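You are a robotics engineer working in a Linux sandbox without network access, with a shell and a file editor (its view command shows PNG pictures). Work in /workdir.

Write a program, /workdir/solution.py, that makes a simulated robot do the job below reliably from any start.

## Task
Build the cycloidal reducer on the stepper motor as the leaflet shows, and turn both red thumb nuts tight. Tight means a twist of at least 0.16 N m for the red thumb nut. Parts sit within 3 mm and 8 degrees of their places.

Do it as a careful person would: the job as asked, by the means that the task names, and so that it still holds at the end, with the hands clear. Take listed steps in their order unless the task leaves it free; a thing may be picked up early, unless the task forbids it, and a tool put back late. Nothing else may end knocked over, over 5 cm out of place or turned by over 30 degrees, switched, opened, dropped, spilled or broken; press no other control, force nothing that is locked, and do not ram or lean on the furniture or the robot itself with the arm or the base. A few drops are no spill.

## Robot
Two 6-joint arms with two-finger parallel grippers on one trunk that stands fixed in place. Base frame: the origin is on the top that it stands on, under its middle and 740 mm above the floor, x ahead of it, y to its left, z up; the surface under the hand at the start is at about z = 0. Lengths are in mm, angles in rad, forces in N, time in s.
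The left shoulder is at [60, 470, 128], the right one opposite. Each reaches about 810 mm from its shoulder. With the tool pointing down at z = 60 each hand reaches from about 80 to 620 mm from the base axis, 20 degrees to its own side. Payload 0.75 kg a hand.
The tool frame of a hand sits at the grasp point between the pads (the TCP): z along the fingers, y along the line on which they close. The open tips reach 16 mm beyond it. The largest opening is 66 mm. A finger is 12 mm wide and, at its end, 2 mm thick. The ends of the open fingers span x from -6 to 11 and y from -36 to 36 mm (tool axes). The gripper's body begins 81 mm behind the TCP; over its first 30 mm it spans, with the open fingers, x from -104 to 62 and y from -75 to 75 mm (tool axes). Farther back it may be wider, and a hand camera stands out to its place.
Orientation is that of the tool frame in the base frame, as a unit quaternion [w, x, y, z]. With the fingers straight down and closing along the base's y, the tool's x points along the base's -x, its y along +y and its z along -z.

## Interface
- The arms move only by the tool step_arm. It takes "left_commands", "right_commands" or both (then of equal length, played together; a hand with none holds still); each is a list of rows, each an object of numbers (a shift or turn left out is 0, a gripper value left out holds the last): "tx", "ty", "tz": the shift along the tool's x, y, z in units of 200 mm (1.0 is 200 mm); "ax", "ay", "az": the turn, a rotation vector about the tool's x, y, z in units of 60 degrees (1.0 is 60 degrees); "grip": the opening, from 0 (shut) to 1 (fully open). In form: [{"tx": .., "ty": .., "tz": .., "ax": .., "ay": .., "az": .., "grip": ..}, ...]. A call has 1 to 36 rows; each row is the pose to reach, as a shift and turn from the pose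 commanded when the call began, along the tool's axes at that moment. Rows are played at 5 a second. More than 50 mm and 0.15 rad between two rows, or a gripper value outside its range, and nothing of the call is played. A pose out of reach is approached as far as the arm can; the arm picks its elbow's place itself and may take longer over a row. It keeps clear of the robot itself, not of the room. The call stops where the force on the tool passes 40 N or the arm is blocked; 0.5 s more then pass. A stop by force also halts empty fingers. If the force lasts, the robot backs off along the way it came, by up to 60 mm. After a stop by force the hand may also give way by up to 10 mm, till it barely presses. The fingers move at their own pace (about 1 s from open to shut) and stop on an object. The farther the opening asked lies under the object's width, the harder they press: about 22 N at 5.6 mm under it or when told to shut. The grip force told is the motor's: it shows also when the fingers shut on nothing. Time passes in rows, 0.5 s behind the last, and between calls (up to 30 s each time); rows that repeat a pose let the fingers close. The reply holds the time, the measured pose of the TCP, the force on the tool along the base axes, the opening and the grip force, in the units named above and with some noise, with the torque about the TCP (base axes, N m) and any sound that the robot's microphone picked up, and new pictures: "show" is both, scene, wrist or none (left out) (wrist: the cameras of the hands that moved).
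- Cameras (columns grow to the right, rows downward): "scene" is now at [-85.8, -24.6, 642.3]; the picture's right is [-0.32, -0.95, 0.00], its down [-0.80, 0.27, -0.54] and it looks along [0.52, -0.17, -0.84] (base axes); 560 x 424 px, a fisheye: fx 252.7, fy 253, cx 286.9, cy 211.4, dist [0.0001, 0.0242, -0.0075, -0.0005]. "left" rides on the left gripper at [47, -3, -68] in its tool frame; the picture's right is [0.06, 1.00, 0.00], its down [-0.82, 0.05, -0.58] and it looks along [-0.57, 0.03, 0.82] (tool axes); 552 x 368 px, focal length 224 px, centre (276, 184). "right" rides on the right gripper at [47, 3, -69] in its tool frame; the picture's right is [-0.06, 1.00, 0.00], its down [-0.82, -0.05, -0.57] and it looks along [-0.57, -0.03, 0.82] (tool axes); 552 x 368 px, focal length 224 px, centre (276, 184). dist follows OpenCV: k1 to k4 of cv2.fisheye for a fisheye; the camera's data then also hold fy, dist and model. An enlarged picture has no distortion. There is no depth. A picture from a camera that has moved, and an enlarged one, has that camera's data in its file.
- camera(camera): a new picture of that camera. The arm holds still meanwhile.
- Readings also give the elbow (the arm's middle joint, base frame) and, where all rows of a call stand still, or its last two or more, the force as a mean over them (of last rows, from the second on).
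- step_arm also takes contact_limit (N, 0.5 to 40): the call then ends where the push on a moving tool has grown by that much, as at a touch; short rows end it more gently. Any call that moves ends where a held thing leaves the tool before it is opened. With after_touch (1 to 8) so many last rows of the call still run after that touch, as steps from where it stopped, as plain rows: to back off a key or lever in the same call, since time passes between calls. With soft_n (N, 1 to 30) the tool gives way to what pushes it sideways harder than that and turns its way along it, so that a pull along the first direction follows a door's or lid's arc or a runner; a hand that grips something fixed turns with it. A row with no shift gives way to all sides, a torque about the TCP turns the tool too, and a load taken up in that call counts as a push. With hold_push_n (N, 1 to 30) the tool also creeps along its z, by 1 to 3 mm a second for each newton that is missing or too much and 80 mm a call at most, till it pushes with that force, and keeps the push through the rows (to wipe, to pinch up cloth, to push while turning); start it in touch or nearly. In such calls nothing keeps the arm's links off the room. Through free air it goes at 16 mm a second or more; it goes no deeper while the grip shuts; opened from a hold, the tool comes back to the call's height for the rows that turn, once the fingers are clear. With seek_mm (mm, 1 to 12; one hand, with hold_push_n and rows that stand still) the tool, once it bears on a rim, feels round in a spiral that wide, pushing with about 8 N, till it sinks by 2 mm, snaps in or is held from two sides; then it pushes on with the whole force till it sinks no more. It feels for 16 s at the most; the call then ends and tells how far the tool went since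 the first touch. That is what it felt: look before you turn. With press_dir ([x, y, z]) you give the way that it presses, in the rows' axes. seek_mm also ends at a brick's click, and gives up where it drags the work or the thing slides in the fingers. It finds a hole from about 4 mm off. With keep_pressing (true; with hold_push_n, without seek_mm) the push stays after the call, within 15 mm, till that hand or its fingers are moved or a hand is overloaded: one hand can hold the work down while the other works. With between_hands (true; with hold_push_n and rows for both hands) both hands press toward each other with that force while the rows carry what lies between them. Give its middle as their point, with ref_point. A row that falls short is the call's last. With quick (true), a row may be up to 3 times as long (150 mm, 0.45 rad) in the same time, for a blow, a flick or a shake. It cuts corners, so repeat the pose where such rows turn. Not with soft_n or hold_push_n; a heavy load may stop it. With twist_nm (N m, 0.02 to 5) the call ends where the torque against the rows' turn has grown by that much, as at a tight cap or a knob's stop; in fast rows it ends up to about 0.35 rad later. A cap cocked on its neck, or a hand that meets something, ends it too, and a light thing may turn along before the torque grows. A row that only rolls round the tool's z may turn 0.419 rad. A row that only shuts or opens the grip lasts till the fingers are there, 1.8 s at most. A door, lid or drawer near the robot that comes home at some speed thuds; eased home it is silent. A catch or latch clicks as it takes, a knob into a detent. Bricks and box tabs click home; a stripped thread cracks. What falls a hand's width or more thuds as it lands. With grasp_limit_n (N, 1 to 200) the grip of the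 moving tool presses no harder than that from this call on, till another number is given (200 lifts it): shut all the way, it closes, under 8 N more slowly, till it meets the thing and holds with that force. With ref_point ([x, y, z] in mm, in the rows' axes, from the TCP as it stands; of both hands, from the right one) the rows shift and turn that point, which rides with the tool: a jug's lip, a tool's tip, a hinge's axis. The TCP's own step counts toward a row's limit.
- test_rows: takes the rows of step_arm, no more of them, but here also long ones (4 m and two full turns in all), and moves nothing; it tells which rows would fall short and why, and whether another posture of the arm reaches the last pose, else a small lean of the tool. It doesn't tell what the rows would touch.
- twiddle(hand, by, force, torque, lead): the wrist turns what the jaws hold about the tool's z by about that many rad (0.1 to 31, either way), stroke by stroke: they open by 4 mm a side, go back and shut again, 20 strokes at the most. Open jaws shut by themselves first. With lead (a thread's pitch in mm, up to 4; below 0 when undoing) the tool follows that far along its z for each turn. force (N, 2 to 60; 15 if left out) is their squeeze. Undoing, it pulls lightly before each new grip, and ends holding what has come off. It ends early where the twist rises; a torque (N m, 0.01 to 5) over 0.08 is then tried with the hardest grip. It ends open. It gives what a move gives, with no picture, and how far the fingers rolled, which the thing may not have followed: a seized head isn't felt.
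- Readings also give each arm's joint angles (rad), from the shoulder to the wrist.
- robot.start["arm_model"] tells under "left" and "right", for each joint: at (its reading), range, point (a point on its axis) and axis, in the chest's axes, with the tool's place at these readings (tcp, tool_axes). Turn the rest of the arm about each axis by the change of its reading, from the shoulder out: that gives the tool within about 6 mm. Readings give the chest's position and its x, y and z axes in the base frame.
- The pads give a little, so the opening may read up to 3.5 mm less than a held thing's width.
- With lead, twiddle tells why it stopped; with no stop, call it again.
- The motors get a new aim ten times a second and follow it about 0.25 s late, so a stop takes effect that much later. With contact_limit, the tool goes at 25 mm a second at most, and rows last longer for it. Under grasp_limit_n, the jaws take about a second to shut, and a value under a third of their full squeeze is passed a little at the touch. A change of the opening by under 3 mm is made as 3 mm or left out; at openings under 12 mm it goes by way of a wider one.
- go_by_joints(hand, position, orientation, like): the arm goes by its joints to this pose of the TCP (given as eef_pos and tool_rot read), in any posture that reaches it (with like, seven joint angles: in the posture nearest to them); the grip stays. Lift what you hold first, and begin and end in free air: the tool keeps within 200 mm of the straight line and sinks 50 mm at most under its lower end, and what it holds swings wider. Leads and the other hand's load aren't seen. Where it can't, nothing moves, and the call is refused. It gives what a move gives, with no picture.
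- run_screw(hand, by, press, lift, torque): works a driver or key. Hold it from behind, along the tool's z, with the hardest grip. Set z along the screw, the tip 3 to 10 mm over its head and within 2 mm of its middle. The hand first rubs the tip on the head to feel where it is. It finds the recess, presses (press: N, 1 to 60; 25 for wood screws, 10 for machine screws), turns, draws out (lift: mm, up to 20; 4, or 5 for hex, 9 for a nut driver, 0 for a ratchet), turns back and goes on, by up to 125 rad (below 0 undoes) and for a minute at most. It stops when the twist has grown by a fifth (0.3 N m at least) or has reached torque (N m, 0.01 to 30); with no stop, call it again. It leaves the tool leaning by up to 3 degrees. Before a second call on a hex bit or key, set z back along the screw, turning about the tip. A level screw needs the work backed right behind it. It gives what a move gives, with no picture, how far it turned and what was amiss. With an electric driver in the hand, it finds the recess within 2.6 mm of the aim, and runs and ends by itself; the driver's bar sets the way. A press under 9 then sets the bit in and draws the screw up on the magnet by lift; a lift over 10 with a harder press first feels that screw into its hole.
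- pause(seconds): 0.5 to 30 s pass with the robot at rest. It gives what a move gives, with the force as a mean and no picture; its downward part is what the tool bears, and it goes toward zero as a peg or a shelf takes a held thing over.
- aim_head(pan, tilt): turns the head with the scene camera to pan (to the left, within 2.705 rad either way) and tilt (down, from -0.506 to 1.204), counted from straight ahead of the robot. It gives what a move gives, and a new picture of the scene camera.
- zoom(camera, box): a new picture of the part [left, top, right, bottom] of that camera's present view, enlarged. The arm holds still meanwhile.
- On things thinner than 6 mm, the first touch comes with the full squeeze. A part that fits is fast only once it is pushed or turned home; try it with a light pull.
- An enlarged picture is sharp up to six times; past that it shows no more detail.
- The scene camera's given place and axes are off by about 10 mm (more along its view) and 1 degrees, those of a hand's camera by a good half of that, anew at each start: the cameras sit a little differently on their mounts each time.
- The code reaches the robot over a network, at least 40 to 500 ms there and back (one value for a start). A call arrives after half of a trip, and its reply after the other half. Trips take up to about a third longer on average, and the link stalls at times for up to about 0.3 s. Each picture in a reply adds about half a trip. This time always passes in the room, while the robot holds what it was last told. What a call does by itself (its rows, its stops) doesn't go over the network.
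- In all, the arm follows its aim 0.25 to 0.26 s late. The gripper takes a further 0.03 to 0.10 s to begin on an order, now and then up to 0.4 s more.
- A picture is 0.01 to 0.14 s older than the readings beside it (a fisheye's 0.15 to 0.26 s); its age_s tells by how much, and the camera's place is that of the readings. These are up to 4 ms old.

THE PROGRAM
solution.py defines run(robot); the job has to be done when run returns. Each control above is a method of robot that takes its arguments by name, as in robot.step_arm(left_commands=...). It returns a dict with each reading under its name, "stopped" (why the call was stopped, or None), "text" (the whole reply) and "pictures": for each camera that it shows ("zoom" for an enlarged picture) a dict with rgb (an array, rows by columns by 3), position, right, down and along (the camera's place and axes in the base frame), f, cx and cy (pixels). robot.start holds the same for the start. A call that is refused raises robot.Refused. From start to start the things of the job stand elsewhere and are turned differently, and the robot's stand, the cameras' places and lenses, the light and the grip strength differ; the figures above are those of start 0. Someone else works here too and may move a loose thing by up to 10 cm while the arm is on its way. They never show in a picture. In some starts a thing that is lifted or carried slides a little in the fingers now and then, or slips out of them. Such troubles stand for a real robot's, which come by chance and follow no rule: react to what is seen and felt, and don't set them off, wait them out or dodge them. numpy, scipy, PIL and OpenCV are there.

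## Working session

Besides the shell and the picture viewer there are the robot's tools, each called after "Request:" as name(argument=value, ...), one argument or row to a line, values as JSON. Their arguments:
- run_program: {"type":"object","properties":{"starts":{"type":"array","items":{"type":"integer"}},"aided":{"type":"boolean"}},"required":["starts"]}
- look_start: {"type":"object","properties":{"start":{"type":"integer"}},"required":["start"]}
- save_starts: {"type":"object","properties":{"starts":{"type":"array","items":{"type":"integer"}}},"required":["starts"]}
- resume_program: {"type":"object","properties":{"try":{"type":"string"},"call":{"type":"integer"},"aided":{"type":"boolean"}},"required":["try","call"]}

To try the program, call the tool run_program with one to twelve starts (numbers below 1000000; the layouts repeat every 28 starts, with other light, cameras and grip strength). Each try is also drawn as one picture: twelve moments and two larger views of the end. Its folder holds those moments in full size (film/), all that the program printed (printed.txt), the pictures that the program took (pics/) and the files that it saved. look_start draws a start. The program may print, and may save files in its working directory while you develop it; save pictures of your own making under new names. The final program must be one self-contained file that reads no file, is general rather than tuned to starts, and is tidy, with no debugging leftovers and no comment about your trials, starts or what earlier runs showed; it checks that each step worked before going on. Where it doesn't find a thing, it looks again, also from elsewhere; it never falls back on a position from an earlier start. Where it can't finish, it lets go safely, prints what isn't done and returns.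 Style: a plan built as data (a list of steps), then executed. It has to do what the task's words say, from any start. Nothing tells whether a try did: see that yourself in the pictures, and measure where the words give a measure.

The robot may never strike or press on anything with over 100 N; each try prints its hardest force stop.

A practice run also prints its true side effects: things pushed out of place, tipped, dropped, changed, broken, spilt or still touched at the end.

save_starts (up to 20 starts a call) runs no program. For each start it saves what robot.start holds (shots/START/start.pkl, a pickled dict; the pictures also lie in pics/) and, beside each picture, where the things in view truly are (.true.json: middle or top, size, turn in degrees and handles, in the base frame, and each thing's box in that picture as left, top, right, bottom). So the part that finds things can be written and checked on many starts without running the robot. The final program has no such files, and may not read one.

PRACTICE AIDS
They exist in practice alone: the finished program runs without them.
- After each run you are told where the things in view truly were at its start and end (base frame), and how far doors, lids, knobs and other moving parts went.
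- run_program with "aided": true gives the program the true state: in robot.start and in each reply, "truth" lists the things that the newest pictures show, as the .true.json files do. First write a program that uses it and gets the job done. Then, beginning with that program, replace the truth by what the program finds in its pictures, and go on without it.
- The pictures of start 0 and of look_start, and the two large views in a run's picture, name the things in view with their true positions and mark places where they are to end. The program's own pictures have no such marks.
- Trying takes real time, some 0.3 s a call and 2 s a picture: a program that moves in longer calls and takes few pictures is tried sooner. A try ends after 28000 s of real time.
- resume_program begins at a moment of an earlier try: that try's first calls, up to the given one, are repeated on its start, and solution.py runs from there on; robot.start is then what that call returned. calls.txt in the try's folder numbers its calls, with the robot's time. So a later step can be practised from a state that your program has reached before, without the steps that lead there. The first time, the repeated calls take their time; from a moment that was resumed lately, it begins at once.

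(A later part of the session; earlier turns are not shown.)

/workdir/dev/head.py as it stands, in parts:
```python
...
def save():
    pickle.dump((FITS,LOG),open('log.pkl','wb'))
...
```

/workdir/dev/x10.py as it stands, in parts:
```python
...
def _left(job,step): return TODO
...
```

```bash
cd /workdir; grep -n -E "^\[(3[3-6][0-9])\]" runs/047_start123/log.txt | cut -c1-170; grep -n -E "^\[(3[3-4][0-9])\]" runs/047_start25/log.txt | cut -c1-170; sed -n 1,117p src/a_geom.py
```

```text
249:[331] r motor 0.93 290 f223 d [-0.06 -0.3  -0.21] [-0.07  0.02 -0.01] sd [0.04 0.04 0.12] T:l-60/0
250:[332] r load 0.86 274 f470 d [-0.04  0.03 -0.35] [ 0.11 -0.26 -0.01] sd [0.03 0.03 0.06] in-hand [ 2.13 -0.12 28.17] axis [-0.16 -0.05] T:l-60/0
251:[333] r settle 1 2.0 [ 1.81 -1.21  4.71] F [-5.8 -9.2 -2.5] gap 23.3
252:[334] r settle 1 2.0 [ 1.63 -1.01  2.26] F [-1.1  0.2 -5.5] gap 23.3
253:[335] r settle 1.2 2.0 [ 0.96 -0.21 -0.4 ] F [ 2.1  4.1 -3.5] gap 22.9
254:[336] r motor 0.92 287 f223 d [-0.23 -0.12 -0.11] [-0.03  0.05  0.03] sd [0.04 0.04 0.11] T:l-60/0
255:[337] r load 0.86 271 f472 d [0.18 0.02 0.34] [-0.07 -0.22  0.04] sd [0.03 0.03 0.05] in-hand [ 1.97 -0.03 27.83] axis [ 0.07 -0.07] T:l-60/0
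256:[337] r gate [-0.69  0.02  4.65] [-0.1  -0.28 -0.25] F [ 2.1  4.1 -3.5] gap 22.9
257:[338] r feel 0 [ 0.48  0.55 -3.06] F [ -6.8 -10.6  -2.8] gap 22.9
258:[339] r gate [0.98 0.32 4.42] [ 0.33 -0.25  0.35] F [ 8.6 13.9  0.9] gap 23.3
259:[340] r feel 0 [ 0.38  0.29 -1.8 ] F [-0.1  0.   2.2] gap 23.3
260:[341] r feel 1 [ 0.12 -0.24 -5.42] F [-0.4 -0.3  1.3] gap 22.9
261:[341] r gate [-0.01 -0.27 -2.42] [-0.1   0.82  0.17] F [-0.4 -0.3  1.3] gap 22.9
262:[343] r motor 0.94 290 f223 d [ 0.49 -0.56 -0.14] [-0.04  0.06 -0.07] sd [0.03 0.03 0.06] T:l-60/0
263:[344] r load 0.82 241 f470 d [-0.02  0.02 -0.22] [0.06 0.31 0.01] sd [0.03 0.03 0.06] in-hand [ 1.99 -0.02 28.05] axis [-0.24 -0.01] T:l-60/0
264:[344] r seat [0.98 0.24 1.47] F [ 6.4 10.4  0.7] gap 22.9
265:[347] r motor 0.94 343 f223 d [-0.28  0.27  0.7 ] [0.06 0.03 0.04] sd [0.03 0.03 0.08] T:l-59/0
266:[348] r check 0.91 346 f550 d [ 0.87 -0.34 -0.91] [-0.12 -0.21  1.07] sd [0.03 0.03 0.07] T:l-59/0
267:[348] r radial 0.93 F [ 0.3 -1.7 -4.5] gap 34.0
268:[348] CHECKPOINT 8
269:[348] l relay output flange [421.29  22.37] -0.9163 0.15 [192.   0.] 0.0 F [ 5.1 -1.8  3.9] gap 40.0
270:[351] l part 0.84 422 f223 d [ 3.98 -1.37 -2.85] [ 0.03  0.05 22.32] sd [0.08 0.25 0.18] T:o-8/0
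271:[352] l part 0.83 415 f761 d [-0.06 -2.38 -1.89] [ 0.47  0.08 -0.44] sd [0.03 0.09 0.06] T:o-8/0
272:[354] l part 0.83 359 f223 d [ 0.67  1.05 -1.5 ] [-0.12  0.52  0.8 ] sd [0.07 0.09 0.15] T:o-8/0
273:[355] l part 0.91 393 f587 d [ 0.04 -0.91 -2.16] [ 0.07  0.26 -0.23] sd [0.03 0.03 0.06] T:o-8/0
274:[356] l settle 1 2.5 [-0.6  -0.46 -0.87] F [ 11.6 -14.3  -0.4] gap 38.1
275:[357] l part 0.83 337 f223 d [-0.22 -1.29  0.19] [-0.28  0.14 -0.3 ] sd [0.07 0.08 0.11] T:o-8/0
276:[358] l part 0.88 357 f520 d [ 0.16 -0.48 -0.95] [-0.02  0.12  1.26] sd [0.03 0.03 0.05] T:o-8/0
277:[359] l settle 1 1.5 [-0.94  0.55 -1.44] F [ 0.6 -0.9  2.4] gap 38.1
278:[360] l settle 1 1.5 [0.76 0.34 1.17] F [-4.1  4.9  0.8] gap 38.1
279:[361] l grasp [ 6.22 -0.07 47.46] F [-5.9  6.5  1.2] gap 22.9
280:[364] l load 0.86 274 f469 d [-0.31  0.6  -0.75] [0.91 0.23 0.  ] sd [0.04 0.04 0.06] in-hand [ 6.95 -0.31 48.11] axis [-9.13  0.23] T:o-8/1
281:[368] l load 0.88 280 f467 d [ 0.11 -0.02 -0.27] [-0.1  -0.11  0.  ] sd [0.04 0.05 0.06] in-hand [ 6.96 -0.2  48.38] axis [-9.02  0.13] T:o-137/1
282:[369] l settle 1 2.5 [ 1.15  1.16 -0.9 ] F [0.  0.5 2.4] gap 22.9
252:[330] r check 0.91 304 f567 d [-0.11  0.78 -1.23] [ 0.22 -0.14 -0.23] sd [0.04 0.04 0.08] T:l-60/0
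253:[330] r radial 0.78 F [ 1.1  0.4 -3.3] gap 34.0
254:[330] CHECKPOINT 8
255:[330] r choice output flange [  82.42 -127.2 ] -0.3927 F [ 1.1  0.4 -3.3] gap 34.0
256:[333] r part 0.86 434 f223 d [ 2.23  1.   -0.7 ] [ 0.06 -0.08 59.17] sd [0.2  0.17 0.18] T:o-91/0
257:[334] r part 0.84 422 f806 d [ 0.06 -0.03  0.  ] [ 0.22 -0.01 60.06] sd [0.03 0.08 0.05] T:o-91/0
258:[337] r part 0.15 62 f223 d [  7.8  -12.88   1.23] [ 0.08 -0.02 -0.  ] sd [0.28 0.33 0.74] T:o-95/0
259:[337] TROUBLE the output flange is not where it was
260:[342] parts red(292,58) out?(20,-85) red(404,-139) cov(367,-270)
261:[342] world cov(353,-275,8/0) lob(333,-30,70/0) out(6,-89,24/0) red(275,56,7/0) red(388,-141,7/0) rol(296,-47,68/0) rol(296,-13,68/0) rol(321,-67,68/0) rol(321,8,68/0
262:[342] CHECKPOINT 8
263:[346] r madeout 0.39 186 f850 d [0. 0. 0.] [ 0. -0. -0.] sd [0.18 0.1  0.36] T:o-95/0
"""Builds the cycloidal reducer on the stepper motor and turns both thumb nuts tight.

The head camera finds the parts.  Everything fine is measured by fitting the parts' edges in the
picture of the working hand, because the arms' own readings are off by millimetres and degrees.
Poses are 4x4 matrices; lengths are in mm, angles in rad.
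"""
from collections import namedtuple
from contextlib import suppress
from functools import lru_cache
from itertools import islice

import cv2
import numpy as np
from scipy.spatial import ConvexHull
from scipy.spatial.transform import Rotation

TURN = 2 * np.pi
UP = np.array([0.0, 0.0, 1.0])
CHANCE = np.random.default_rng(0)       # varies an attempt that has to be repeated


class Trouble(Exception):
    """An attempt did not work; another one may."""


# ---------------------------------------------------------------- poses

def rot(vector):
    return cv2.Rodrigues(np.asarray(vector, float))[0]


def rotvec(matrix):
    return Rotation.from_matrix(matrix[:3, :3]).as_rotvec()


def pose(place=(0, 0, 0), turn=(0, 0, 0)):
    """A pose from a place and a rotation matrix or vector."""
    out = np.eye(4)
    out[:3, :3] = turn if np.ndim(turn) == 2 else rot(turn)
    out[:3, 3] = place
    return out


def vector(T):
    return np.r_[T[:3, 3], rotvec(T)]


def spin(angle):
    return pose(turn=(0, 0, angle))


def raised(T, height):
    return pose((0, 0, height)) @ T


def backed(T, distance):
    """Tool pose T, drawn back along the fingers."""
    return T @ pose((0, 0, -distance))


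def inv(T):
    return pose(-T[:3, :3].T @ T[:3, 3], T[:3, :3].T)


def carry(T, points):
    return np.asarray(points, float) @ T[:3, :3].T + T[:3, 3]


def unit(v):
    return v / (np.linalg.norm(v, axis=-1, keepdims=True) + 1e-12)


def wrap(angle, period=TURN):
    return (angle + period / 2) % period - period / 2


def azimuth(v):
    return np.arctan2(v[1], v[0])


def heading(T):
    return azimuth(T[:, 0])


def swing(a, b):
    """The shortest rotation that takes direction a to direction b."""
    axis = np.cross(a, b) + (1e-9, 0, 0)
    return rot(unit(axis) * np.arctan2(np.linalg.norm(axis), np.dot(a, b)))


def slant(T):
    return np.arccos(np.clip(T[2, 2], -1, 1))


def standing(T):
    """Pose T set upright on the table."""
    return pose(T[:3, 3] * (1, 1, 0), (0, 0, heading(T)))


def ring(radius, count):
    angles = np.arange(count) * TURN / count
    return radius * np.c_[np.cos(angles), np.sin(angles)]


def grid(*axes):
    return np.stack(np.meshgrid(*axes, indexing="ij"), -1).reshape(-1, len(axes)).astype(float)


def span(half, step):
    count = int(round(half / step))
    return np.arange(-count, count + 1) * step


def downward(place, yaw):
    """The tool pose with the fingers straight down and the hand camera looking towards yaw."""
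    return pose(place, rot((0, 0, yaw)) @ np.diag([-1.0, 1.0, -1.0]))
```

```bash
cd /workdir; cp solution.py dev/final_v4.py
```

```text
(no output)
```

Request:
run_program(
  starts=[128,129,130,131,132,133,134,135,136,137,138,139],
  aided=false,
)

```text
start 128: the program ran to its end; ended at 1387 s after 833 calls; force stops 0; side effects: none; picture: runs/050_start128/film.png
truly, at the start (base frame, mm): roller middle [195.0, -64.0, 8.0], turned -159.0 degrees; roller middle [225.0, 144.0, 8.0], turned 77.0 degrees; roller middle [287.0, 221.0, 8.0], turned -7.0 degrees; roller middle [281.0, 122.0, 8.0], turned -177.0 degrees; roller middle [348.0, -114.0, 8.0], turned 167.0 degrees; roller middle [317.0, 89.0, 8.0], turned -84.0 degrees; lobed disc middle [44.0, 109.0, 10.0], turned 31.0 degrees; output flange middle [386.0, 0.0, 24.0], turned -19.0 degrees; cover middle [218.0, -249.0, 8.0], turned -109.0 degrees; red thumb nut middle [211.0, 52.0, 7.0], turned -166.0 degrees; red thumb nut middle [129.0, 113.0, 7.0], turned -161.0 degrees; leaflet middle [562.0, -71.0, 133.0], turned -87.0 degrees; brass thumb nut middle [265.0, 325.0, 7.0], turned 90.0 degrees; brass thumb nut middle [205.0, 325.0, 7.0], turned 90.0 degrees; toothed rack middle [271.0, 425.0, 16.0], turned 86.0 degrees; cover plate middle [355.0, 425.0, 9.0], turned -2.0 degrees
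truly, at the end (base frame, mm): roller middle [318.0, -30.0, 68.0], turned 93.0 degrees; roller middle [272.0, 7.0, 68.0], turned -71.0 degrees; roller middle [246.0, -13.0, 68.0], turned 6.0 degrees; roller middle [304.0, 0.0, 68.0], turned -56.0 degrees; lobed disc middle [284.0, -30.0, 70.0], turned 60.0 degrees; output flange middle [280.0, -30.0, 87.0], turned -120.0 degrees; cover middle [281.0, -31.0, 94.0], turned -90.0 degrees; red thumb nut middle [280.0, -86.0, 97.0], turned 54.0 degrees; red thumb nut middle [280.0, 26.0, 97.0], turned -127.0 degrees; toothed rack middle [271.0, 425.0, 16.0], turned 86.0 degrees; cover plate middle [355.0, 425.0, 9.0], turned -2.0 degrees; brass thumb nut middle [265.0, 325.0, 7.0], turned 90.0 degrees; toothed rack middle [195.0, 424.0, 16.0], turned -87.0 degrees; brass thumb nut middle [205.0, 325.0, 7.0], turned 90.0 degrees; leaflet middle [544.0, 590.0, 133.0], turned -90.0 degrees; servo middle [195.0, 730.0, 22.0], turned -84.0 degrees
Trouble while trying to slide the seven rollers onto the pins: the roller is not where it was.
The right hand has tightened a nut with 0.26 N m.
The left hand has tightened a nut with 0.27 N m.
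The reducer is built, and both nuts are tight.

start 129: the program ran to its end; ended at 1508 s after 811 calls; force stops 0; side effects: none; picture: runs/050_start129/film.png
truly, at the start (base frame, mm): roller middle [339.0, 64.0, 8.0], turned 140.0 degrees; lobed disc middle [162.0, 214.0, 10.0], turned 92.0 degrees; output flange middle [170.0, -126.0, 24.0], turned -10.0 degrees; cover middle [161.0, 71.0, 8.0], turned 178.0 degrees; red thumb nut middle [315.0, -344.0, 7.0], turned -6.0 degrees; red thumb nut middle [300.0, -187.0, 7.0], turned 101.0 degrees; leaflet middle [513.0, 82.0, 133.0], turned -81.0 degrees; brass thumb nut middle [265.0, 375.0, 7.0], turned 90.0 degrees; brass thumb nut middle [205.0, 375.0, 7.0], turned 90.0 degrees; cover plate middle [355.0, 475.0, 9.0], turned -2.0 degrees; toothed rack middle [271.0, 475.0, 16.0], turned 86.0 degrees; toothed rack middle [195.0, 474.0, 16.0], turned -87.0 degrees; leaflet middle [544.0, 640.0, 133.0], turned -90.0 degrees
truly, at the end (base frame, mm): roller middle [246.0, 36.0, 68.0], turned -35.0 degrees; roller middle [318.0, 20.0, 68.0], turned -98.0 degrees; roller middle [304.0, -10.0, 68.0], turned -66.0 degrees; roller middle [271.0, -18.0, 68.0], turned 33.0 degrees; roller middle [246.0, 4.0, 68.0], turned -39.0 degrees; roller middle [303.0, 50.0, 68.0], turned 157.0 degrees; roller middle [271.0, 57.0, 68.0], turned 64.0 degrees; lobed disc middle [283.0, 21.0, 70.0], turned 120.0 degrees; output flange middle [280.0, 20.0, 87.0], turned -60.0 degrees; cover middle [279.0, 21.0, 94.0], turned -90.0 degrees; red thumb nut middle [280.0, 76.0, 97.0], turned -3.0 degrees; red thumb nut middle [280.0, -36.0, 97.0], turned -149.0 degrees; toothed rack middle [271.0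, 475.0, 16.0], turned 86.0 degrees; brass thumb nut middle [265.0, 375.0, 7.0], turned 90.0 degrees; cover plate middle [355.0, 475.0, 9.0], turned -2.0 degrees; brass thumb nut middle [205.0, 375.0, 7.0], turned 90.0 degrees
Trouble while trying to slide the seven rollers onto the pins: the roller is not where it was.
Trouble while trying to slide the seven rollers onto the pins: the right hand finds no clear way.
The left hand has tightened a nut with 0.28 N m.
The right hand has tightened a nut with 0.26 N m.
The reducer is built, and both nuts are tight.

start 130: the program ran to its end; ended at 1650 s after 874 calls; force stops 0; side effects: none; picture: runs/050_start130/film.png
truly, at the start (base frame, mm): roller middle [396.0, 29.0, 8.0], turned 165.0 degrees; roller middle [346.0, 120.0, 8.0], turned -1.0 degrees; roller middle [220.0, 233.0, 8.0], turned 4.0 degrees; roller middle [313.0, 29.0, 8.0], turned -151.0 degrees; roller middle [214.0, -157.0, 8.0], turned 5.0 degrees; lobed disc middle [206.0, 107.0, 10.0], turned 109.0 degrees; output flange middle [219.0, -234.0, 24.0], turned -71.0 degrees; cover middle [343.0, -285.0, 8.0], turned -60.0 degrees; red thumb nut middle [140.0, -220.0, 7.0], turned 114.0 degrees; red thumb nut middle [180.0, -66.0, 7.0], turned 137.0 degrees; leaflet middle [556.0, -138.0, 133.0], turned -94.0 degrees; brass thumb nut middle [265.0, 275.0, 7.0], turned 90.0 degrees; brass thumb nut middle [205.0, 275.0, 7.0], turned 90.0 degrees; toothed rack middle [271.0, 375.0, 16.0], turned 86.0 degrees; cover plate middle [355.0, 375.0, 9.0], turned -2.0 degrees
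truly, at the end (base frame, mm): roller middle [303.0, -110.0, 68.0], turned -70.0 degrees; lobed disc middle [283.0, -80.0, 70.0], turned -120.0 degrees; output flange middle [280.0, -80.0, 87.0], turned -121.0 degrees; cover middle [280.0, -79.0, 94.0], turned -90.0 degrees; red thumb nut middle [280.0, -136.0, 97.0], turned 176.0 degrees; red thumb nut middle [280.0, -24.0, 97.0], turned -163.0 degrees; toothed rack middle [271.0, 375.0, 16.0], turned 86.0 degrees; toothed rack middle [195.0, 374.0, 16.0], turned -87.0 degrees; cover plate middle [355.0, 375.0, 9.0], turned -2.0 degrees; brass thumb nut middle [265.0, 275.0, 7.0], turned 90.0 degrees; brass thumb nut middle [205.0, 275.0, 7.0], turned 90.0 degrees; leaflet middle [544.0, 540.0, 133.0], turned -90.0 degrees; servo middle [195.0, 680.0, 22.0], turned -84.0 degrees; leaflet middle [556.0, -138.0, 133.0], turned -94.0 degrees; gripper finger middle [260.0, 779.0, 32.0], turned 94.0 degrees; gripper finger middle [195.0, 771.0, 32.0], turned -95.0 degrees
Trouble while trying to set the lobed disc on the cam: the lobed disc is not where it was.
The right hand has tightened a nut with 0.22 N m.
The right hand has tightened a nut with 0.25 N m.
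The reducer is built, and both nuts are tight.

start 131: the program ran to its end; ended at 1127 s after 717 calls; force stops 0; side effects: none; picture: runs/050_start131/film.png
truly, at the start (base frame, mm): roller middle [253.0, 216.0, 8.0], turned -149.0 degrees; roller middle [253.0, 173.0, 8.0], turned -151.0 degrees; lobed disc middle [346.0, 197.0, 10.0], turned 22.0 degrees; output flange middle [366.0, -75.0, 24.0], turned 163.0 degrees; cover middle [57.0, -297.0, 8.0], turned -37.0 degrees; red thumb nut middle [239.0, -191.0, 7.0], turned -37.0 degrees; red thumb nut middle [156.0, -16.0, 7.0], turned -17.0 degrees; leaflet middle [544.0, -57.0, 133.0], turned -88.0 degrees; brass thumb nut middle [265.0, 375.0, 7.0], turned 90.0 degrees; brass thumb nut middle [205.0, 375.0, 7.0], turned 90.0 degrees; toothed rack middle [271.0, 475.0, 16.0], turned 86.0 degrees; cover plate middle [355.0, 475.0, 9.0], turned -2.0 degrees; toothed rack middle [195.0, 474.0, 16.0], turned -87.0 degrees
truly, at the end (base frame, mm): roller middle [318.0, 20.0, 68.0], turned -112.0 degrees; roller middle [272.0, -18.0, 68.0], turned -45.0 degrees; roller middle [304.0, 50.0, 68.0], turned -159.0 degrees; roller middle [304.0, -10.0, 68.0], turned -52.0 degrees; roller middle [271.0, 57.0, 68.0], turned 132.0 degrees; roller middle [245.0, 4.0, 68.0], turned 98.0 degrees; roller middle [246.0, 37.0, 68.0], turned -67.0 degrees; lobed disc middle [283.0, 19.0, 70.0], turned 60.0 degrees; output flange middle [280.0, 20.0, 87.0], turned -61.0 degrees; cover middle [280.0, 20.0, 94.0], turned 91.0 degrees; red thumb nut middle [280.0, -36.0, 97.0], turned 104.0 degrees; red thumb nut middle [280.0, 76.0, 97.0], turned 154.0 degrees; brass thumb nut middle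 [265.0, 375.0, 7.0], turned 90.0 degrees; toothed rack middle [271.0, 475.0, 16.0], turned 86.0 degrees; brass thumb nut middle [205.0, 375.0, 7.0], turned 90.0 degrees; cover plate middle [355.0, 475.0, 9.0], turned -2.0 degrees
The left hand has tightened a nut with 0.25 N m.
The right hand has tightened a nut with 0.28 N m.
The reducer is built, and both nuts are tight.

start 132: the program ran to its end; ended at 1263 s after 768 calls; force stops 0; side effects: none; picture: runs/050_start132/film.png
truly, at the start (base frame, mm): roller middle [240.0, -34.0, 8.0], turned -31.0 degrees; roller middle [405.0, 209.0, 8.0], turned -103.0 degrees; roller middle [360.0, 277.0, 8.0], turned 122.0 degrees; roller middle [252.0, -223.0, 8.0], turned 111.0 degrees; roller middle [237.0, 3.0, 8.0], turned 171.0 degrees; lobed disc middle [386.0, 107.0, 10.0], turned 12.0 degrees; output flange middle [180.0, -372.0, 24.0], turned -164.0 degrees; cover middle [351.0, -314.0, 8.0], turned -86.0 degrees; red thumb nut middle [298.0, -132.0, 7.0], turned 29.0 degrees; red thumb nut middle [180.0, -85.0, 7.0], turned 162.0 degrees; leaflet middle [600.0, -12.0, 133.0], turned -86.0 degrees; brass thumb nut middle [315.0, 325.0, 7.0], turned 90.0 degrees; brass thumb nut middle [255.0, 325.0, 7.0], turned 90.0 degrees; toothed rack middle [321.0, 425.0, 16.0], turned 86.0 degrees; cover plate middle [405.0, 425.0, 9.0], turned -2.0 degrees
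truly, at the end (base frame, mm): roller middle [354.0, -60.0, 68.0], turned -20.0 degrees; roller middle [354.0, 0.0, 68.0], turned 23.0 degrees; roller middle [296.0, -13.0, 68.0], turned -24.0 degrees; roller middle [322.0, 7.0, 68.0], turned 41.0 degrees; roller middle [368.0, -30.0, 68.0], turned 94.0 degrees; lobed disc middle [333.0, -30.0, 70.0], turned 120.0 degrees; output flange middle [330.0, -30.0, 87.0], turned 0.0 degrees; cover middle [331.0, -29.0, 94.0], turned -90.0 degrees; red thumb nut middle [330.0, -86.0, 97.0], turned 126.0 degrees; red thumb nut middle [330.0, 26.0, 97.0], turned -28.0 degrees; toothed rack middle [245.0, 424.0, 16.0], turned -87.0 degrees; toothed rack middle [321.0, 425.0, 16.0], turned 86.0 degrees; brass thumb nut middle [255.0, 325.0, 7.0], turned 90.0 degrees; brass thumb nut middle [315.0, 325.0, 7.0], turned 90.0 degrees; cover plate middle [405.0, 425.0, 9.0], turned -2.0 degrees; servo middle [245.0, 730.0, 22.0], turned -84.0 degrees
The right hand has tightened a nut with 0.25 N m.
The left hand has tightened a nut with 0.26 N m.
The reducer is built, and both nuts are tight.

start 133: the program ran to its end; ended at 1401 s after 884 calls; force stops 0; side effects: none; picture: runs/050_start133/film.png
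truly, at the start (base frame, mm): roller middle [436.0, -122.0, 8.0], turned 118.0 degrees; roller middle [169.0, 239.0, 8.0], turned 17.0 degrees; roller middle [431.0, 62.0, 8.0], turned 157.0 degrees; roller middle [287.0, 27.0, 8.0], turned -36.0 degrees; roller middle [378.0, 217.0, 8.0], turned 92.0 degrees; lobed disc middle [218.0, -190.0, 10.0], turned 22.0 degrees; output flange middle [230.0, -65.0, 24.0], turned 54.0 degrees; cover middle [369.0, -240.0, 8.0], turned -61.0 degrees; red thumb nut middle [95.0, -247.0, 7.0], turned 168.0 degrees; red thumb nut middle [386.0, -353.0, 7.0], turned -23.0 degrees; brass thumb nut middle [255.0, 275.0, 7.0], turned 90.0 degrees; brass thumb nut middle [315.0, 275.0, 7.0], turned 90.0 degrees; leaflet middle [590.0, -197.0, 133.0], turned -88.0 degrees; toothed rack middle [321.0, 375.0, 16.0], turned 86.0 degrees; toothed rack middle [245.0, 374.0, 16.0], turned -87.0 degrees; cover plate middle [405.0, 375.0, 9.0], turned -2.0 degrees
truly, at the end (base frame, mm): roller middle [296.0, -64.0, 68.0], turned 115.0 degrees; roller middle [369.0, -80.0, 68.0], turned 78.0 degrees; roller middle [322.0, -42.0, 68.0], turned -128.0 degrees; roller middle [354.0, -50.0, 68.0], turned -69.0 degrees; roller middle [296.0, -97.0, 68.0], turned 55.0 degrees; roller middle [321.0, -117.0, 68.0], turned 129.0 degrees; roller middle [354.0, -109.0, 68.0], turned -82.0 degrees; lobed disc middle [333.0, -80.0, 70.0], turned -60.0 degrees; output flange middle [329.0, -80.0, 87.0], turned 0.0 degrees; cover middle [330.0, -80.0, 94.0], turned -90.0 degrees; red thumb nut middle [330.0, -136.0, 97.0], turned -44.0 degrees; red thumb nut middle [330.0, -24.0, 97.0], turned 10.0 degrees; toothed rack middle [245.0, 374.0, 16.0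], turned -87.0 degrees; toothed rack middle [321.0, 375.0, 16.0], turned 86.0 degrees; cover plate middle [405.0, 375.0, 9.0], turned -2.0 degrees; brass thumb nut middle [315.0, 275.0, 7.0], turned 90.0 degrees
Trouble while trying to slide the seven rollers onto the pins: the roller is not where it was.
The right hand has tightened a nut with 0.28 N m.
The right hand has tightened a nut with 0.23 N m.
The reducer is built, and both nuts are tight.

start 134: the program ran to its end; ended at 1946 s after 1192 calls; force stops 0; side effects: none; picture: runs/050_start134/film.png
truly, at the start (base frame, mm): roller middle [302.0, 198.0, 8.0], turned 165.0 degrees; roller middle [362.0, 130.0, 8.0], turned 163.0 degrees; roller middle [307.0, 275.0, 8.0], turned 79.0 degrees; roller middle [273.0, 159.0, 8.0], turned 71.0 degrees; lobed disc middle [379.0, 195.0, 10.0], turned 177.0 degrees; output flange middle [143.0, -50.0, 24.0], turned -21.0 degrees; cover middle [285.0, -300.0, 8.0], turned 58.0 degrees; red thumb nut middle [272.0, -93.0, 7.0], turned 126.0 degrees; red thumb nut middle [365.0, -45.0, 7.0], turned -71.0 degrees; leaflet middle [556.0, 45.0, 133.0], turned -92.0 degrees; brass thumb nut middle [265.0, 375.0, 7.0], turned 90.0 degrees; brass thumb nut middle [205.0, 375.0, 7.0], turned 90.0 degrees; toothed rack middle [270.0, 476.0, 16.0], turned 86.0 degrees; cover plate middle [355.0, 475.0, 9.0], turned -2.0 degrees
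truly, at the end (base frame, mm): roller middle [318.0, 21.0, 68.0], turned -150.0 degrees; roller middle [271.0, -17.0, 68.0], turned -7.0 degrees; roller middle [246.0, 4.0, 68.0], turned 60.0 degrees; roller middle [245.0, 37.0, 68.0], turned 37.0 degrees; roller middle [304.0, 50.0, 68.0], turned 111.0 degrees; roller middle [271.0, 57.0, 68.0], turned 174.0 degrees; roller middle [304.0, -10.0, 68.0], turned -160.0 degrees; lobed disc middle [283.0, 21.0, 70.0], turned -119.0 degrees; output flange middle [280.0, 21.0, 87.0], turned -60.0 degrees; cover middle [280.0, 20.0, 94.0], turned 90.0 degrees; red thumb nut middle [280.0, -36.0, 97.0], turned -137.0 degrees; red thumb nut middle [280.0, 76.0, 97.0], turned 95.0 degrees; toothed rack middle [270.0, 476.0, 16.0], turned 86.0 degrees; brass thumb nut middle [265.0, 375.0, 7.0], turned 90.0 degrees; brass thumb nut middle [205.0, 375.0, 7.0], turned 90.0 degrees; cover plate middle [355.0, 475.0, 9.0], turned -2.0 degrees
Trouble while trying to slide the seven rollers onto the pins: the roller does not lie as it seemed to.
Trouble while trying to turn both red thumb nuts tight: the red thumb nut is not in its place.
Trouble while trying to turn both red thumb nuts tight: the red thumb nut is not in its place.
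The left hand has tightened a nut with 0.23 N m.
The right hand has tightened a nut with 0.22 N m.
The reducer is built, and both nuts are tight.

start 135: the program ran to its end; ended at 1401 s after 774 calls; force stops 0; side effects: none; picture: runs/050_start135/film.png
truly, at the start (base frame, mm): roller middle [295.0, 144.0, 8.0], turned -57.0 degrees; roller middle [411.0, -41.0, 8.0], turned 120.0 degrees; roller middle [240.0, 179.0, 8.0], turned -4.0 degrees; roller middle [387.0, -136.0, 8.0], turned 40.0 degrees; roller middle [255.0, 142.0, 8.0], turned 22.0 degrees; lobed disc middle [380.0, 155.0, 10.0], turned 75.0 degrees; output flange middle [231.0, -262.0, 24.0], turned 125.0 degrees; cover middle [356.0, -255.0, 8.0], turned -103.0 degrees; red thumb nut middle [267.0, 81.0, 7.0], turned 95.0 degrees; red thumb nut middle [232.0, -15.0, 7.0], turned -63.0 degrees; leaflet middle [615.0, -4.0, 133.0], turned -88.0 degrees; brass thumb nut middle [315.0, 375.0, 7.0], turned 90.0 degrees; brass thumb nut middle [255.0, 375.0, 7.0], turned 90.0 degrees; toothed rack middle [321.0, 475.0, 16.0], turned 86.0 degrees; toothed rack middle [245.0, 474.0, 16.0], turned -87.0 degrees; cover plate middle [405.0, 475.0, 9.0], turned -2.0 degrees
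truly, at the end (base frame, mm): roller middle [296.0, 3.0, 68.0], turned -147.0 degrees; roller middle [322.0, -18.0, 68.0], turned -96.0 degrees; roller middle [296.0, 37.0, 68.0], turned -128.0 degrees; roller middle [368.0, 20.0, 68.0], turned 102.0 degrees; roller middle [354.0, -10.0, 68.0], turned 68.0 degrees; roller middle [321.0, 57.0, 68.0], turned -52.0 degrees; roller middle [354.0, 50.0, 68.0], turned 23.0 degrees; lobed disc middle [333.0, 19.0, 70.0], turned 60.0 degrees; output flange middle [330.0, 20.0, 87.0], turned 180.0 degrees; cover middle [330.0, 19.0, 94.0], turned 90.0 degrees; red thumb nut middle [330.0, -36.0, 97.0], turned 71.0 degrees; red thumb nut middle [330.0, 76.0, 97.0], turned -64.0 degrees; brass thumb nut middle [255.0, 375.0, 7.0], turned 90.0 degrees; brass thumb nut middle [315.0, 375.0, 7.0], turned 90.0 degrees; toothed rack middle [321.0, 475.0, 16.0], turned 86.0 degrees; toothed rack middle [245.0, 474.0, 16.0], turned -87.0 degrees
The left hand has tightened a nut with 0.24 N m.
The right hand has tightened a nut with 0.25 N m.
The reducer is built, and both nuts are tight.

start 136: the program ran to its end; ended at 1147 s after 753 calls; force stops 0; side effects: none; picture: runs/050_start136/film.png
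truly, at the start (base frame, mm): roller middle [243.0, 49.0, 8.0], turned -43.0 degrees; roller middle [121.0, 253.0, 8.0], turned 109.0 degrees; roller middle [284.0, 220.0, 8.0], turned 146.0 degrees; roller middle [274.0, 162.0, 8.0], turned -69.0 degrees; lobed disc middle [394.0, 265.0, 10.0], turned 98.0 degrees; output flange middle [441.0, 137.0, 24.0], turned -130.0 degrees; cover middle [270.0, -168.0, 8.0], turned -154.0 degrees; red thumb nut middle [214.0, -7.0, 7.0], turned 21.0 degrees; red thumb nut middle [427.0, -325.0, 7.0], turned -21.0 degrees; brass thumb nut middle [315.0, 375.0, 7.0], turned 90.0 degrees; brass thumb nut middle [255.0, 375.0, 7.0], turned 90.0 degrees; leaflet middle [607.0, 13.0, 133.0], turned -88.0 degrees; toothed rack middle [320.0, 476.0, 16.0], turned 86.0 degrees; cover plate middle [405.0, 475.0, 9.0], turned -2.0 degrees; toothed rack middle [244.0, 475.0, 16.0], turned -87.0 degrees
truly, at the end (base frame, mm): roller middle [296.0, 36.0, 68.0], turned 157.0 degrees; roller middle [321.0, -17.0, 68.0], turned -9.0 degrees; roller middle [295.0, 3.0, 68.0], turned -164.0 degrees; roller middle [354.0, -10.0, 68.0], turned -138.0 degrees; roller middle [368.0, 20.0, 68.0], turned 176.0 degrees; roller middle [322.0, 57.0, 68.0], turned -170.0 degrees; roller middle [354.0, 50.0, 68.0], turned -66.0 degrees; lobed disc middle [333.0, 20.0, 70.0], turned 120.0 degrees; output flange middle [329.0, 20.0, 87.0], turned -60.0 degrees; cover middle [329.0, 21.0, 94.0], turned 90.0 degrees; red thumb nut middle [330.0, 76.0, 97.0], turned -150.0 degrees; red thumb nut middle [330.0, -36.0, 97.0], turned 150.0 degrees; brass thumb nut middle [315.0, 375.0, 7.0], turned 90.0 degrees; brass thumb nut middle [255.0, 375.0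, 7.0], turned 90.0 degrees; toothed rack middle [320.0, 476.0, 16.0], turned 86.0 degrees; toothed rack middle [244.0, 475.0, 16.0], turned -87.0 degrees
The left hand has tightened a nut with 0.27 N m.
The right hand has tightened a nut with 0.28 N m.
The reducer is built, and both nuts are tight.

start 137: the program ran to its end; ended at 1270 s after 767 calls; force stops 0; side effects: none; picture: runs/050_start137/film.png
truly, at the start (base frame, mm): roller middle [350.0, 88.0, 8.0], turned 23.0 degrees; roller middle [291.0, 124.0, 8.0], turned -21.0 degrees; roller middle [435.0, 87.0, 8.0], turned 165.0 degrees; roller middle [280.0, -133.0, 8.0], turned 153.0 degrees; roller middle [464.0, 55.0, 8.0], turned 148.0 degrees; lobed disc middle [370.0, 250.0, 10.0], turned -163.0 degrees; output flange middle [68.0, -131.0, 24.0], turned -91.0 degrees; cover middle [353.0, -275.0, 8.0], turned 96.0 degrees; red thumb nut middle [275.0, 56.0, 7.0], turned -94.0 degrees; red thumb nut middle [388.0, -141.0, 7.0], turned -20.0 degrees; brass thumb nut middle [315.0, 325.0, 7.0], turned 90.0 degrees; leaflet middle [604.0, 16.0, 133.0], turned -88.0 degrees; brass thumb nut middle [255.0, 325.0, 7.0], turned 90.0 degrees; toothed rack middle [321.0, 425.0, 16.0], turned 86.0 degrees; cover plate middle [405.0, 425.0, 9.0], turned -2.0 degrees; toothed rack middle [245.0, 424.0, 16.0], turned -87.0 degrees
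truly, at the end (base frame, mm): roller middle [354.0, -60.0, 68.0], turned 172.0 degrees; roller middle [296.0, -13.0, 68.0], turned -21.0 degrees; roller middle [354.0, 0.0, 68.0], turned 10.0 degrees; roller middle [321.0, 7.0, 68.0], turned -75.0 degrees; roller middle [368.0, -30.0, 68.0], turned 94.0 degrees; roller middle [321.0, -68.0, 68.0], turned -71.0 degrees; lobed disc middle [333.0, -29.0, 70.0], turned -60.0 degrees; output flange middle [330.0, -30.0, 87.0], turned -60.0 degrees; cover middle [330.0, -31.0, 94.0], turned 90.0 degrees; red thumb nut middle [330.0, 26.0, 97.0], turned 14.0 degrees; red thumb nut middle [330.0, -86.0, 97.0], turned -141.0 degrees; toothed rack middle [321.0, 425.0, 16.0], turned 86.0 degrees; brass thumb nut middle [315.0, 325.0, 7.0], turned 90.0 degrees; toothed rack middle [245.0, 424.0, 16.0], turned -87.0 degrees; brass thumb nut middle [255.0, 325.0, 7.0], turned 90.0 degrees; cover plate middle [405.0, 425.0, 9.0], turned -2.0 degrees
Trouble while trying to start both red thumb nuts on the studs: the red thumb nut is not where it was.
The right hand has tightened a nut with 0.28 N m.
The left hand has tightened a nut with 0.26 N m.
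The reducer is built, and both nuts are tight.

start 138: the program ran to its end; ended at 1482 s after 836 calls; force stops 0; side effects: none; picture: runs/050_start138/film.png
truly, at the start (base frame, mm): roller middle [218.0, 179.0, 8.0], turned -128.0 degrees; roller middle [355.0, 143.0, 8.0], turned -5.0 degrees; roller middle [385.0, -128.0, 8.0], turned 73.0 degrees; lobed disc middle [310.0, -112.0, 10.0], turned -150.0 degrees; output flange middle [153.0, -213.0, 24.0], turned -162.0 degrees; cover middle [328.0, -276.0, 8.0], turned -128.0 degrees; red thumb nut middle [122.0, -124.0, 7.0], turned -81.0 degrees; red thumb nut middle [366.0, 21.0, 7.0], turned -55.0 degrees; leaflet middle [552.0, -1.0, 133.0], turned -86.0 degrees; brass thumb nut middle [265.0, 375.0, 7.0], turned 90.0 degrees; brass thumb nut middle [205.0, 375.0, 7.0], turned 90.0 degrees
truly, at the end (base frame, mm): roller middle [304.0, -10.0, 68.0], turned 157.0 degrees; roller middle [272.0, 58.0, 68.0], turned -74.0 degrees; roller middle [304.0, 49.0, 68.0], turned -111.0 degrees; roller middle [246.0, 3.0, 68.0], turned -139.0 degrees; roller middle [246.0, 36.0, 68.0], turned 169.0 degrees; roller middle [318.0, 20.0, 68.0], turned -35.0 degrees; roller middle [271.0, -17.0, 68.0], turned -55.0 degrees; lobed disc middle [282.0, 20.0, 70.0], turned 120.0 degrees; output flange middle [280.0, 19.0, 87.0], turned -180.0 degrees; cover middle [280.0, 19.0, 94.0], turned -89.0 degrees; red thumb nut middle [280.0, -36.0, 97.0], turned 2.0 degrees; red thumb nut middle [280.0, 76.0, 97.0], turned -33.0 degrees; brass thumb nut middle [265.0, 375.0, 7.0], turned 90.0 degrees; toothed rack middle [271.0, 475.0, 16.0], turned 86.0 degrees; brass thumb nut middle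 [205.0, 375.0, 7.0], turned 90.0 degrees; cover plate middle [355.0, 475.0, 9.0], turned -2.0 degrees
The left hand has tightened a nut with 0.24 N m.
Trouble while trying to turn both red thumb nuts tight: the right hand does not settle round the nut.
The right hand has tightened a nut with 0.24 N m.
The reducer is built, and both nuts are tight.

start 139: the program ran to its end; ended at 1376 s after 834 calls; force stops 0; side effects: none; picture: runs/050_start139/film.png
truly, at the start (base frame, mm): roller middle [459.0, -31.0, 8.0], turned -180.0 degrees; roller middle [421.0, 88.0, 8.0], turned 0.0 degrees; roller middle [276.0, 189.0, 8.0], turned -69.0 degrees; roller middle [230.0, 231.0, 8.0], turned 137.0 degrees; roller middle [230.0, -156.0, 8.0], turned -133.0 degrees; roller middle [401.0, 158.0, 8.0], turned -86.0 degrees; lobed disc middle [107.0, -81.0, 10.0], turned -95.0 degrees; output flange middle [259.0, 38.0, 24.0], turned -150.0 degrees; cover middle [292.0, -326.0, 8.0], turned -137.0 degrees; red thumb nut middle [270.0, -170.0, 7.0], turned -53.0 degrees; red thumb nut middle [440.0, 7.0, 7.0], turned -106.0 degrees; brass thumb nut middle [315.0, 325.0, 7.0], turned 90.0 degrees; brass thumb nut middle [255.0, 325.0, 7.0], turned 90.0 degrees; toothed rack middle [321.0, 425.0, 16.0], turned 86.0 degrees; leaflet middle [606.0, -81.0, 133.0], turned -88.0 degrees; cover plate middle [405.0, 425.0, 9.0], turned -2.0 degrees
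truly, at the end (base frame, mm): roller middle [353.0, -60.0, 68.0], turned 136.0 degrees; roller middle [296.0, -13.0, 68.0], turned 158.0 degrees; roller middle [354.0, 0.0, 68.0], turned 25.0 degrees; roller middle [321.0, -67.0, 68.0], turned -164.0 degrees; roller middle [368.0, -30.0, 68.0], turned 130.0 degrees; roller middle [321.0, 7.0, 68.0], turned 23.0 degrees; lobed disc middle [332.0, -30.0, 70.0], turned -60.0 degrees; output flange middle [330.0, -30.0, 87.0], turned 121.0 degrees; cover middle [330.0, -31.0, 94.0], turned -90.0 degrees; red thumb nut middle [330.0, -86.0, 97.0], turned 87.0 degrees; red thumb nut middle [330.0, 26.0, 97.0], turned 5.0 degrees; toothed rack middle [321.0, 425.0, 16.0], turned 86.0 degrees; toothed rack middle [245.0, 424.0, 16.0], turned -87.0 degrees; brass thumb nut middle [315.0, 325.0, 7.0], turned 90.0 degrees; brass thumb nut middle [255.0, 325.0, 7.0], turned 90.0 degrees; cover plate middle [405.0, 425.0, 9.0], turned -2.0 degrees
Trouble while trying to slide the seven rollers onto the pins: the roller is not where it was.
The right hand has tightened a nut with 0.28 N m.
The left hand has tightened a nut with 0.35 N m.
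The reducer is built, and both nuts are tight.
```

View /workdir/runs/050_start134/film.png

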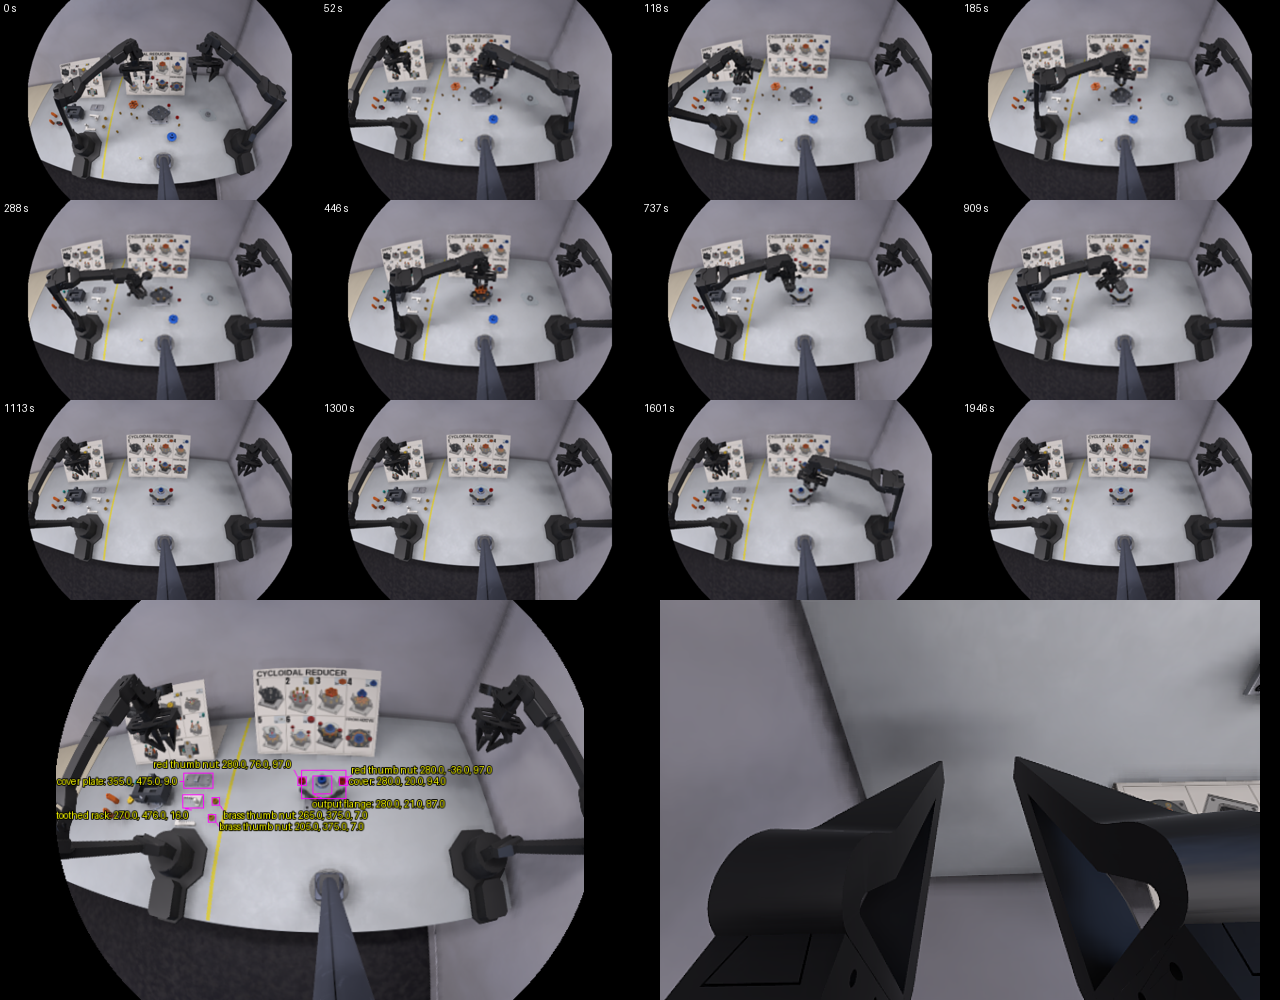

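```bash
cd /workdir; ls runs/050_start134 runs/050_start134/film; ls runs/050_start134/pics | tail -5; cat mont.py
```

```text
runs/050_start134:
calls.txt
film
film.png
pics
printed.txt
solution.py

runs/050_start134/film:
00_0s.png
01_52s.png
02_118s.png
03_185s.png
04_288s.png
05_446s.png
06_737s.png
07_909s.png
08_1113s.png
09_1300s.png
10_1601s.png
11_1946s.png
872_zoom.png
874_left.json
874_left.png
999_left.json
999_left.png
import sys
from PIL import Image, ImageDraw
def mont(files,out,cols=3,scale=1.0):
    ims=[Image.open(f).convert('RGB') for f in files]
    ims=[m.resize((int(m.width*scale),int(m.height*scale)),Image.LANCZOS) for m in ims]
    W=max(m.width for m in ims);H=max(m.height for m in ims)
    rows=(len(ims)+cols-1)//cols
    o=Image.new('RGB',(W*cols,H*rows))
    d=ImageDraw.Draw(o)
    for i,m in enumerate(ims):
        o.paste(m,((i%cols)*W,(i//cols)*H)); d.text(((i%cols)*W+3,(i//cols)*H+3),files[i].split('/')[-1],fill=(255,255,0))
    o.save(out)
if __name__=='__main__':
    mont(sys.argv[3:],'pics/m.png',int(sys.argv[1]),float(sys.argv[2]))
```

```bash
cd /workdir; cat > dev/ends.py <<'E'
import sys,glob,os
from PIL import Image,ImageDraw
fs=sorted(glob.glob('/workdir/runs/%s_start*'%sys.argv[1]))
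ims=[]
for f in fs:
    p=sorted(glob.glob(f+'/pics/*_zoom.png'),key=lambda s:int(os.path.basename(s).split('_')[0]))
    h=sorted(glob.glob(f+'/pics/*_left.png')+glob.glob(f+'/pics/*_right.png'),key=lambda s:int(os.path.basename(s).split('_')[0]))
    im=Image.open(h[-1]).convert('RGB').resize((414,276)); ImageDraw.Draw(im).text((3,3),f.split('start')[-1],fill=(255,255,0)); ims.append(im)
o=Image.new('RGB',(414*4,276*((len(ims)+3)//4)))
for i,m in enumerate(ims): o.paste(m,(i%4*414,i//4*276))
o.save('/workdir/pics/m.png')
E
python3 dev/ends.py 050
```

```text
(no output)
```

View /workdir/pics/m.png

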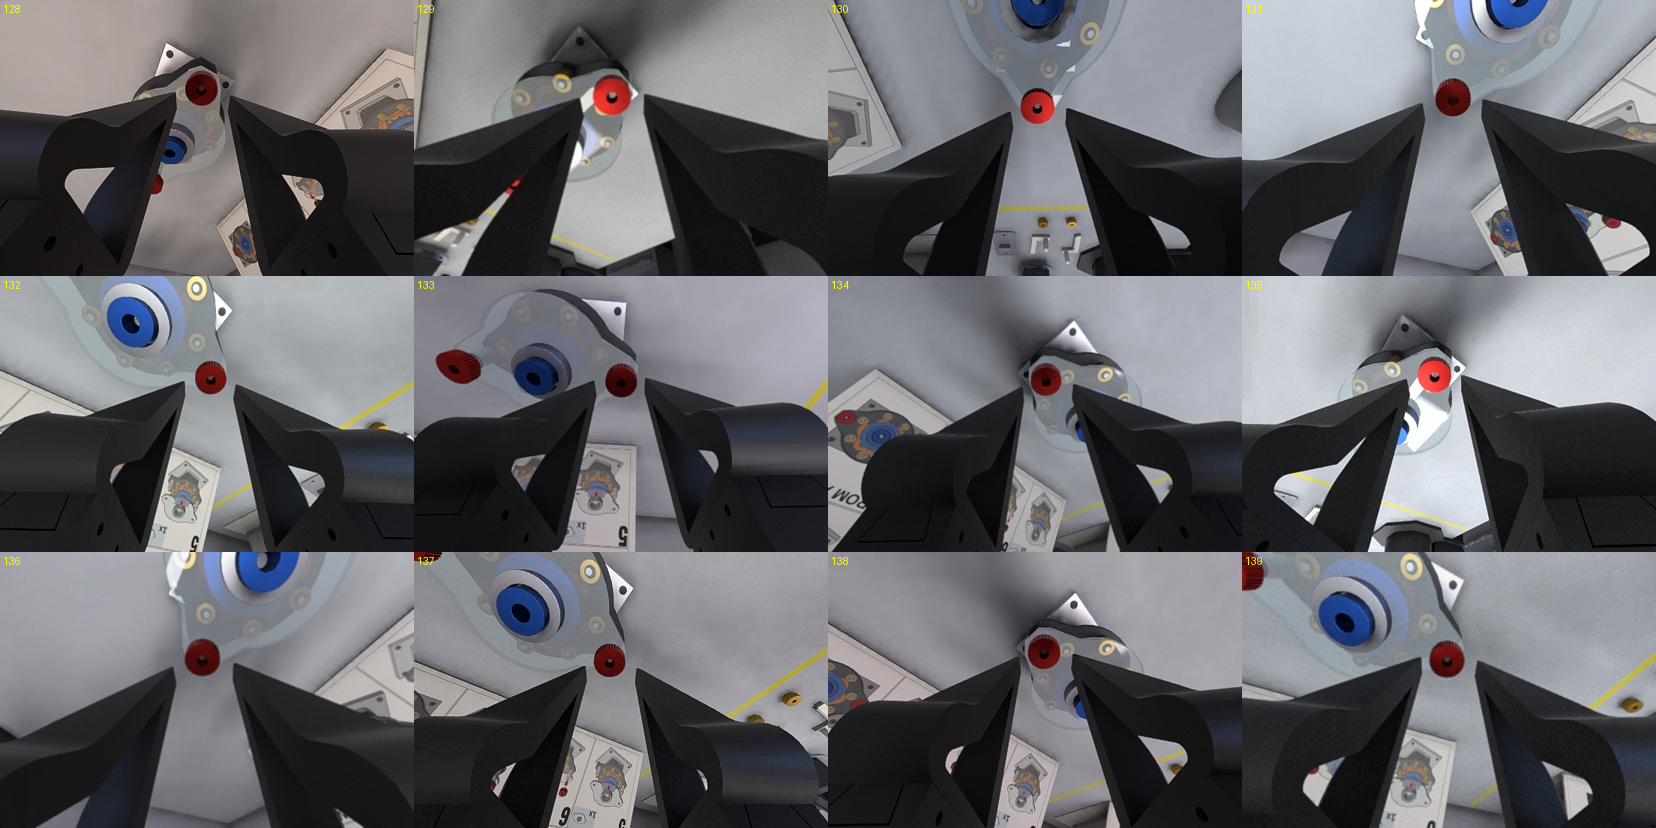

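```bash
cd /workdir; sed -n 1,12p runs/050_start130/calls.txt | cut -c1-260; grep -n "0.606" runs/050_start130/calls.txt | head -3 | cut -c1-200
```

```text
1 2.5 s go_by_joints
2 3.9 s go_by_joints
3 5.3 s aim_head
4 5.9 s zoom
5 7.1 s zoom
6 8.0 s zoom
7 10.4 s zoom
8 11.0 s zoom
9 12.3 s camera
10 17.3 s step_arm
11 17.7 s camera
12 22.0 s step_arm
```

```bash
cd /workdir; cat > dev/seven.py <<'E'
import sys,glob,os,cv2,numpy as np
from PIL import Image,ImageDraw
ims=[]
for f in sorted(glob.glob('/workdir/runs/%s_start*'%sys.argv[1])):
    h=sorted(glob.glob(f+'/pics/*_left.png')+glob.glob(f+'/pics/*_right.png'),key=lambda s:int(os.path.basename(s).split('_')[0]))
    def orange(p):
        v=cv2.cvtColor(cv2.imread(p),cv2.COLOR_BGR2HSV)[60:230,190:370].astype(int); return ((v[...,0]>=4)&(v[...,0]<=15)&(v[...,1]>150)&(v[...,2]>70)).sum()
    o=[orange(p) for p in h]
    i=next(i for i in range(25,len(h)) if min(o[i:i+3])>3000)
    for j in (i-1,):
        im=Image.open(h[j]).convert('RGB').resize((414,276)); ImageDraw.Draw(im).text((3,3),f.split('start')[-1]+' '+os.path.basename(h[j]),fill=(255,255,0)); ims.append(im)
o=Image.new('RGB',(414*4,276*((len(ims)+3)//4)))
for i,m in enumerate(ims): o.paste(m,(i%4*414,i//4*276))
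o.save('/workdir/pics/m.png')
E
python3 dev/seven.py 050
```

```text
(no output)
```

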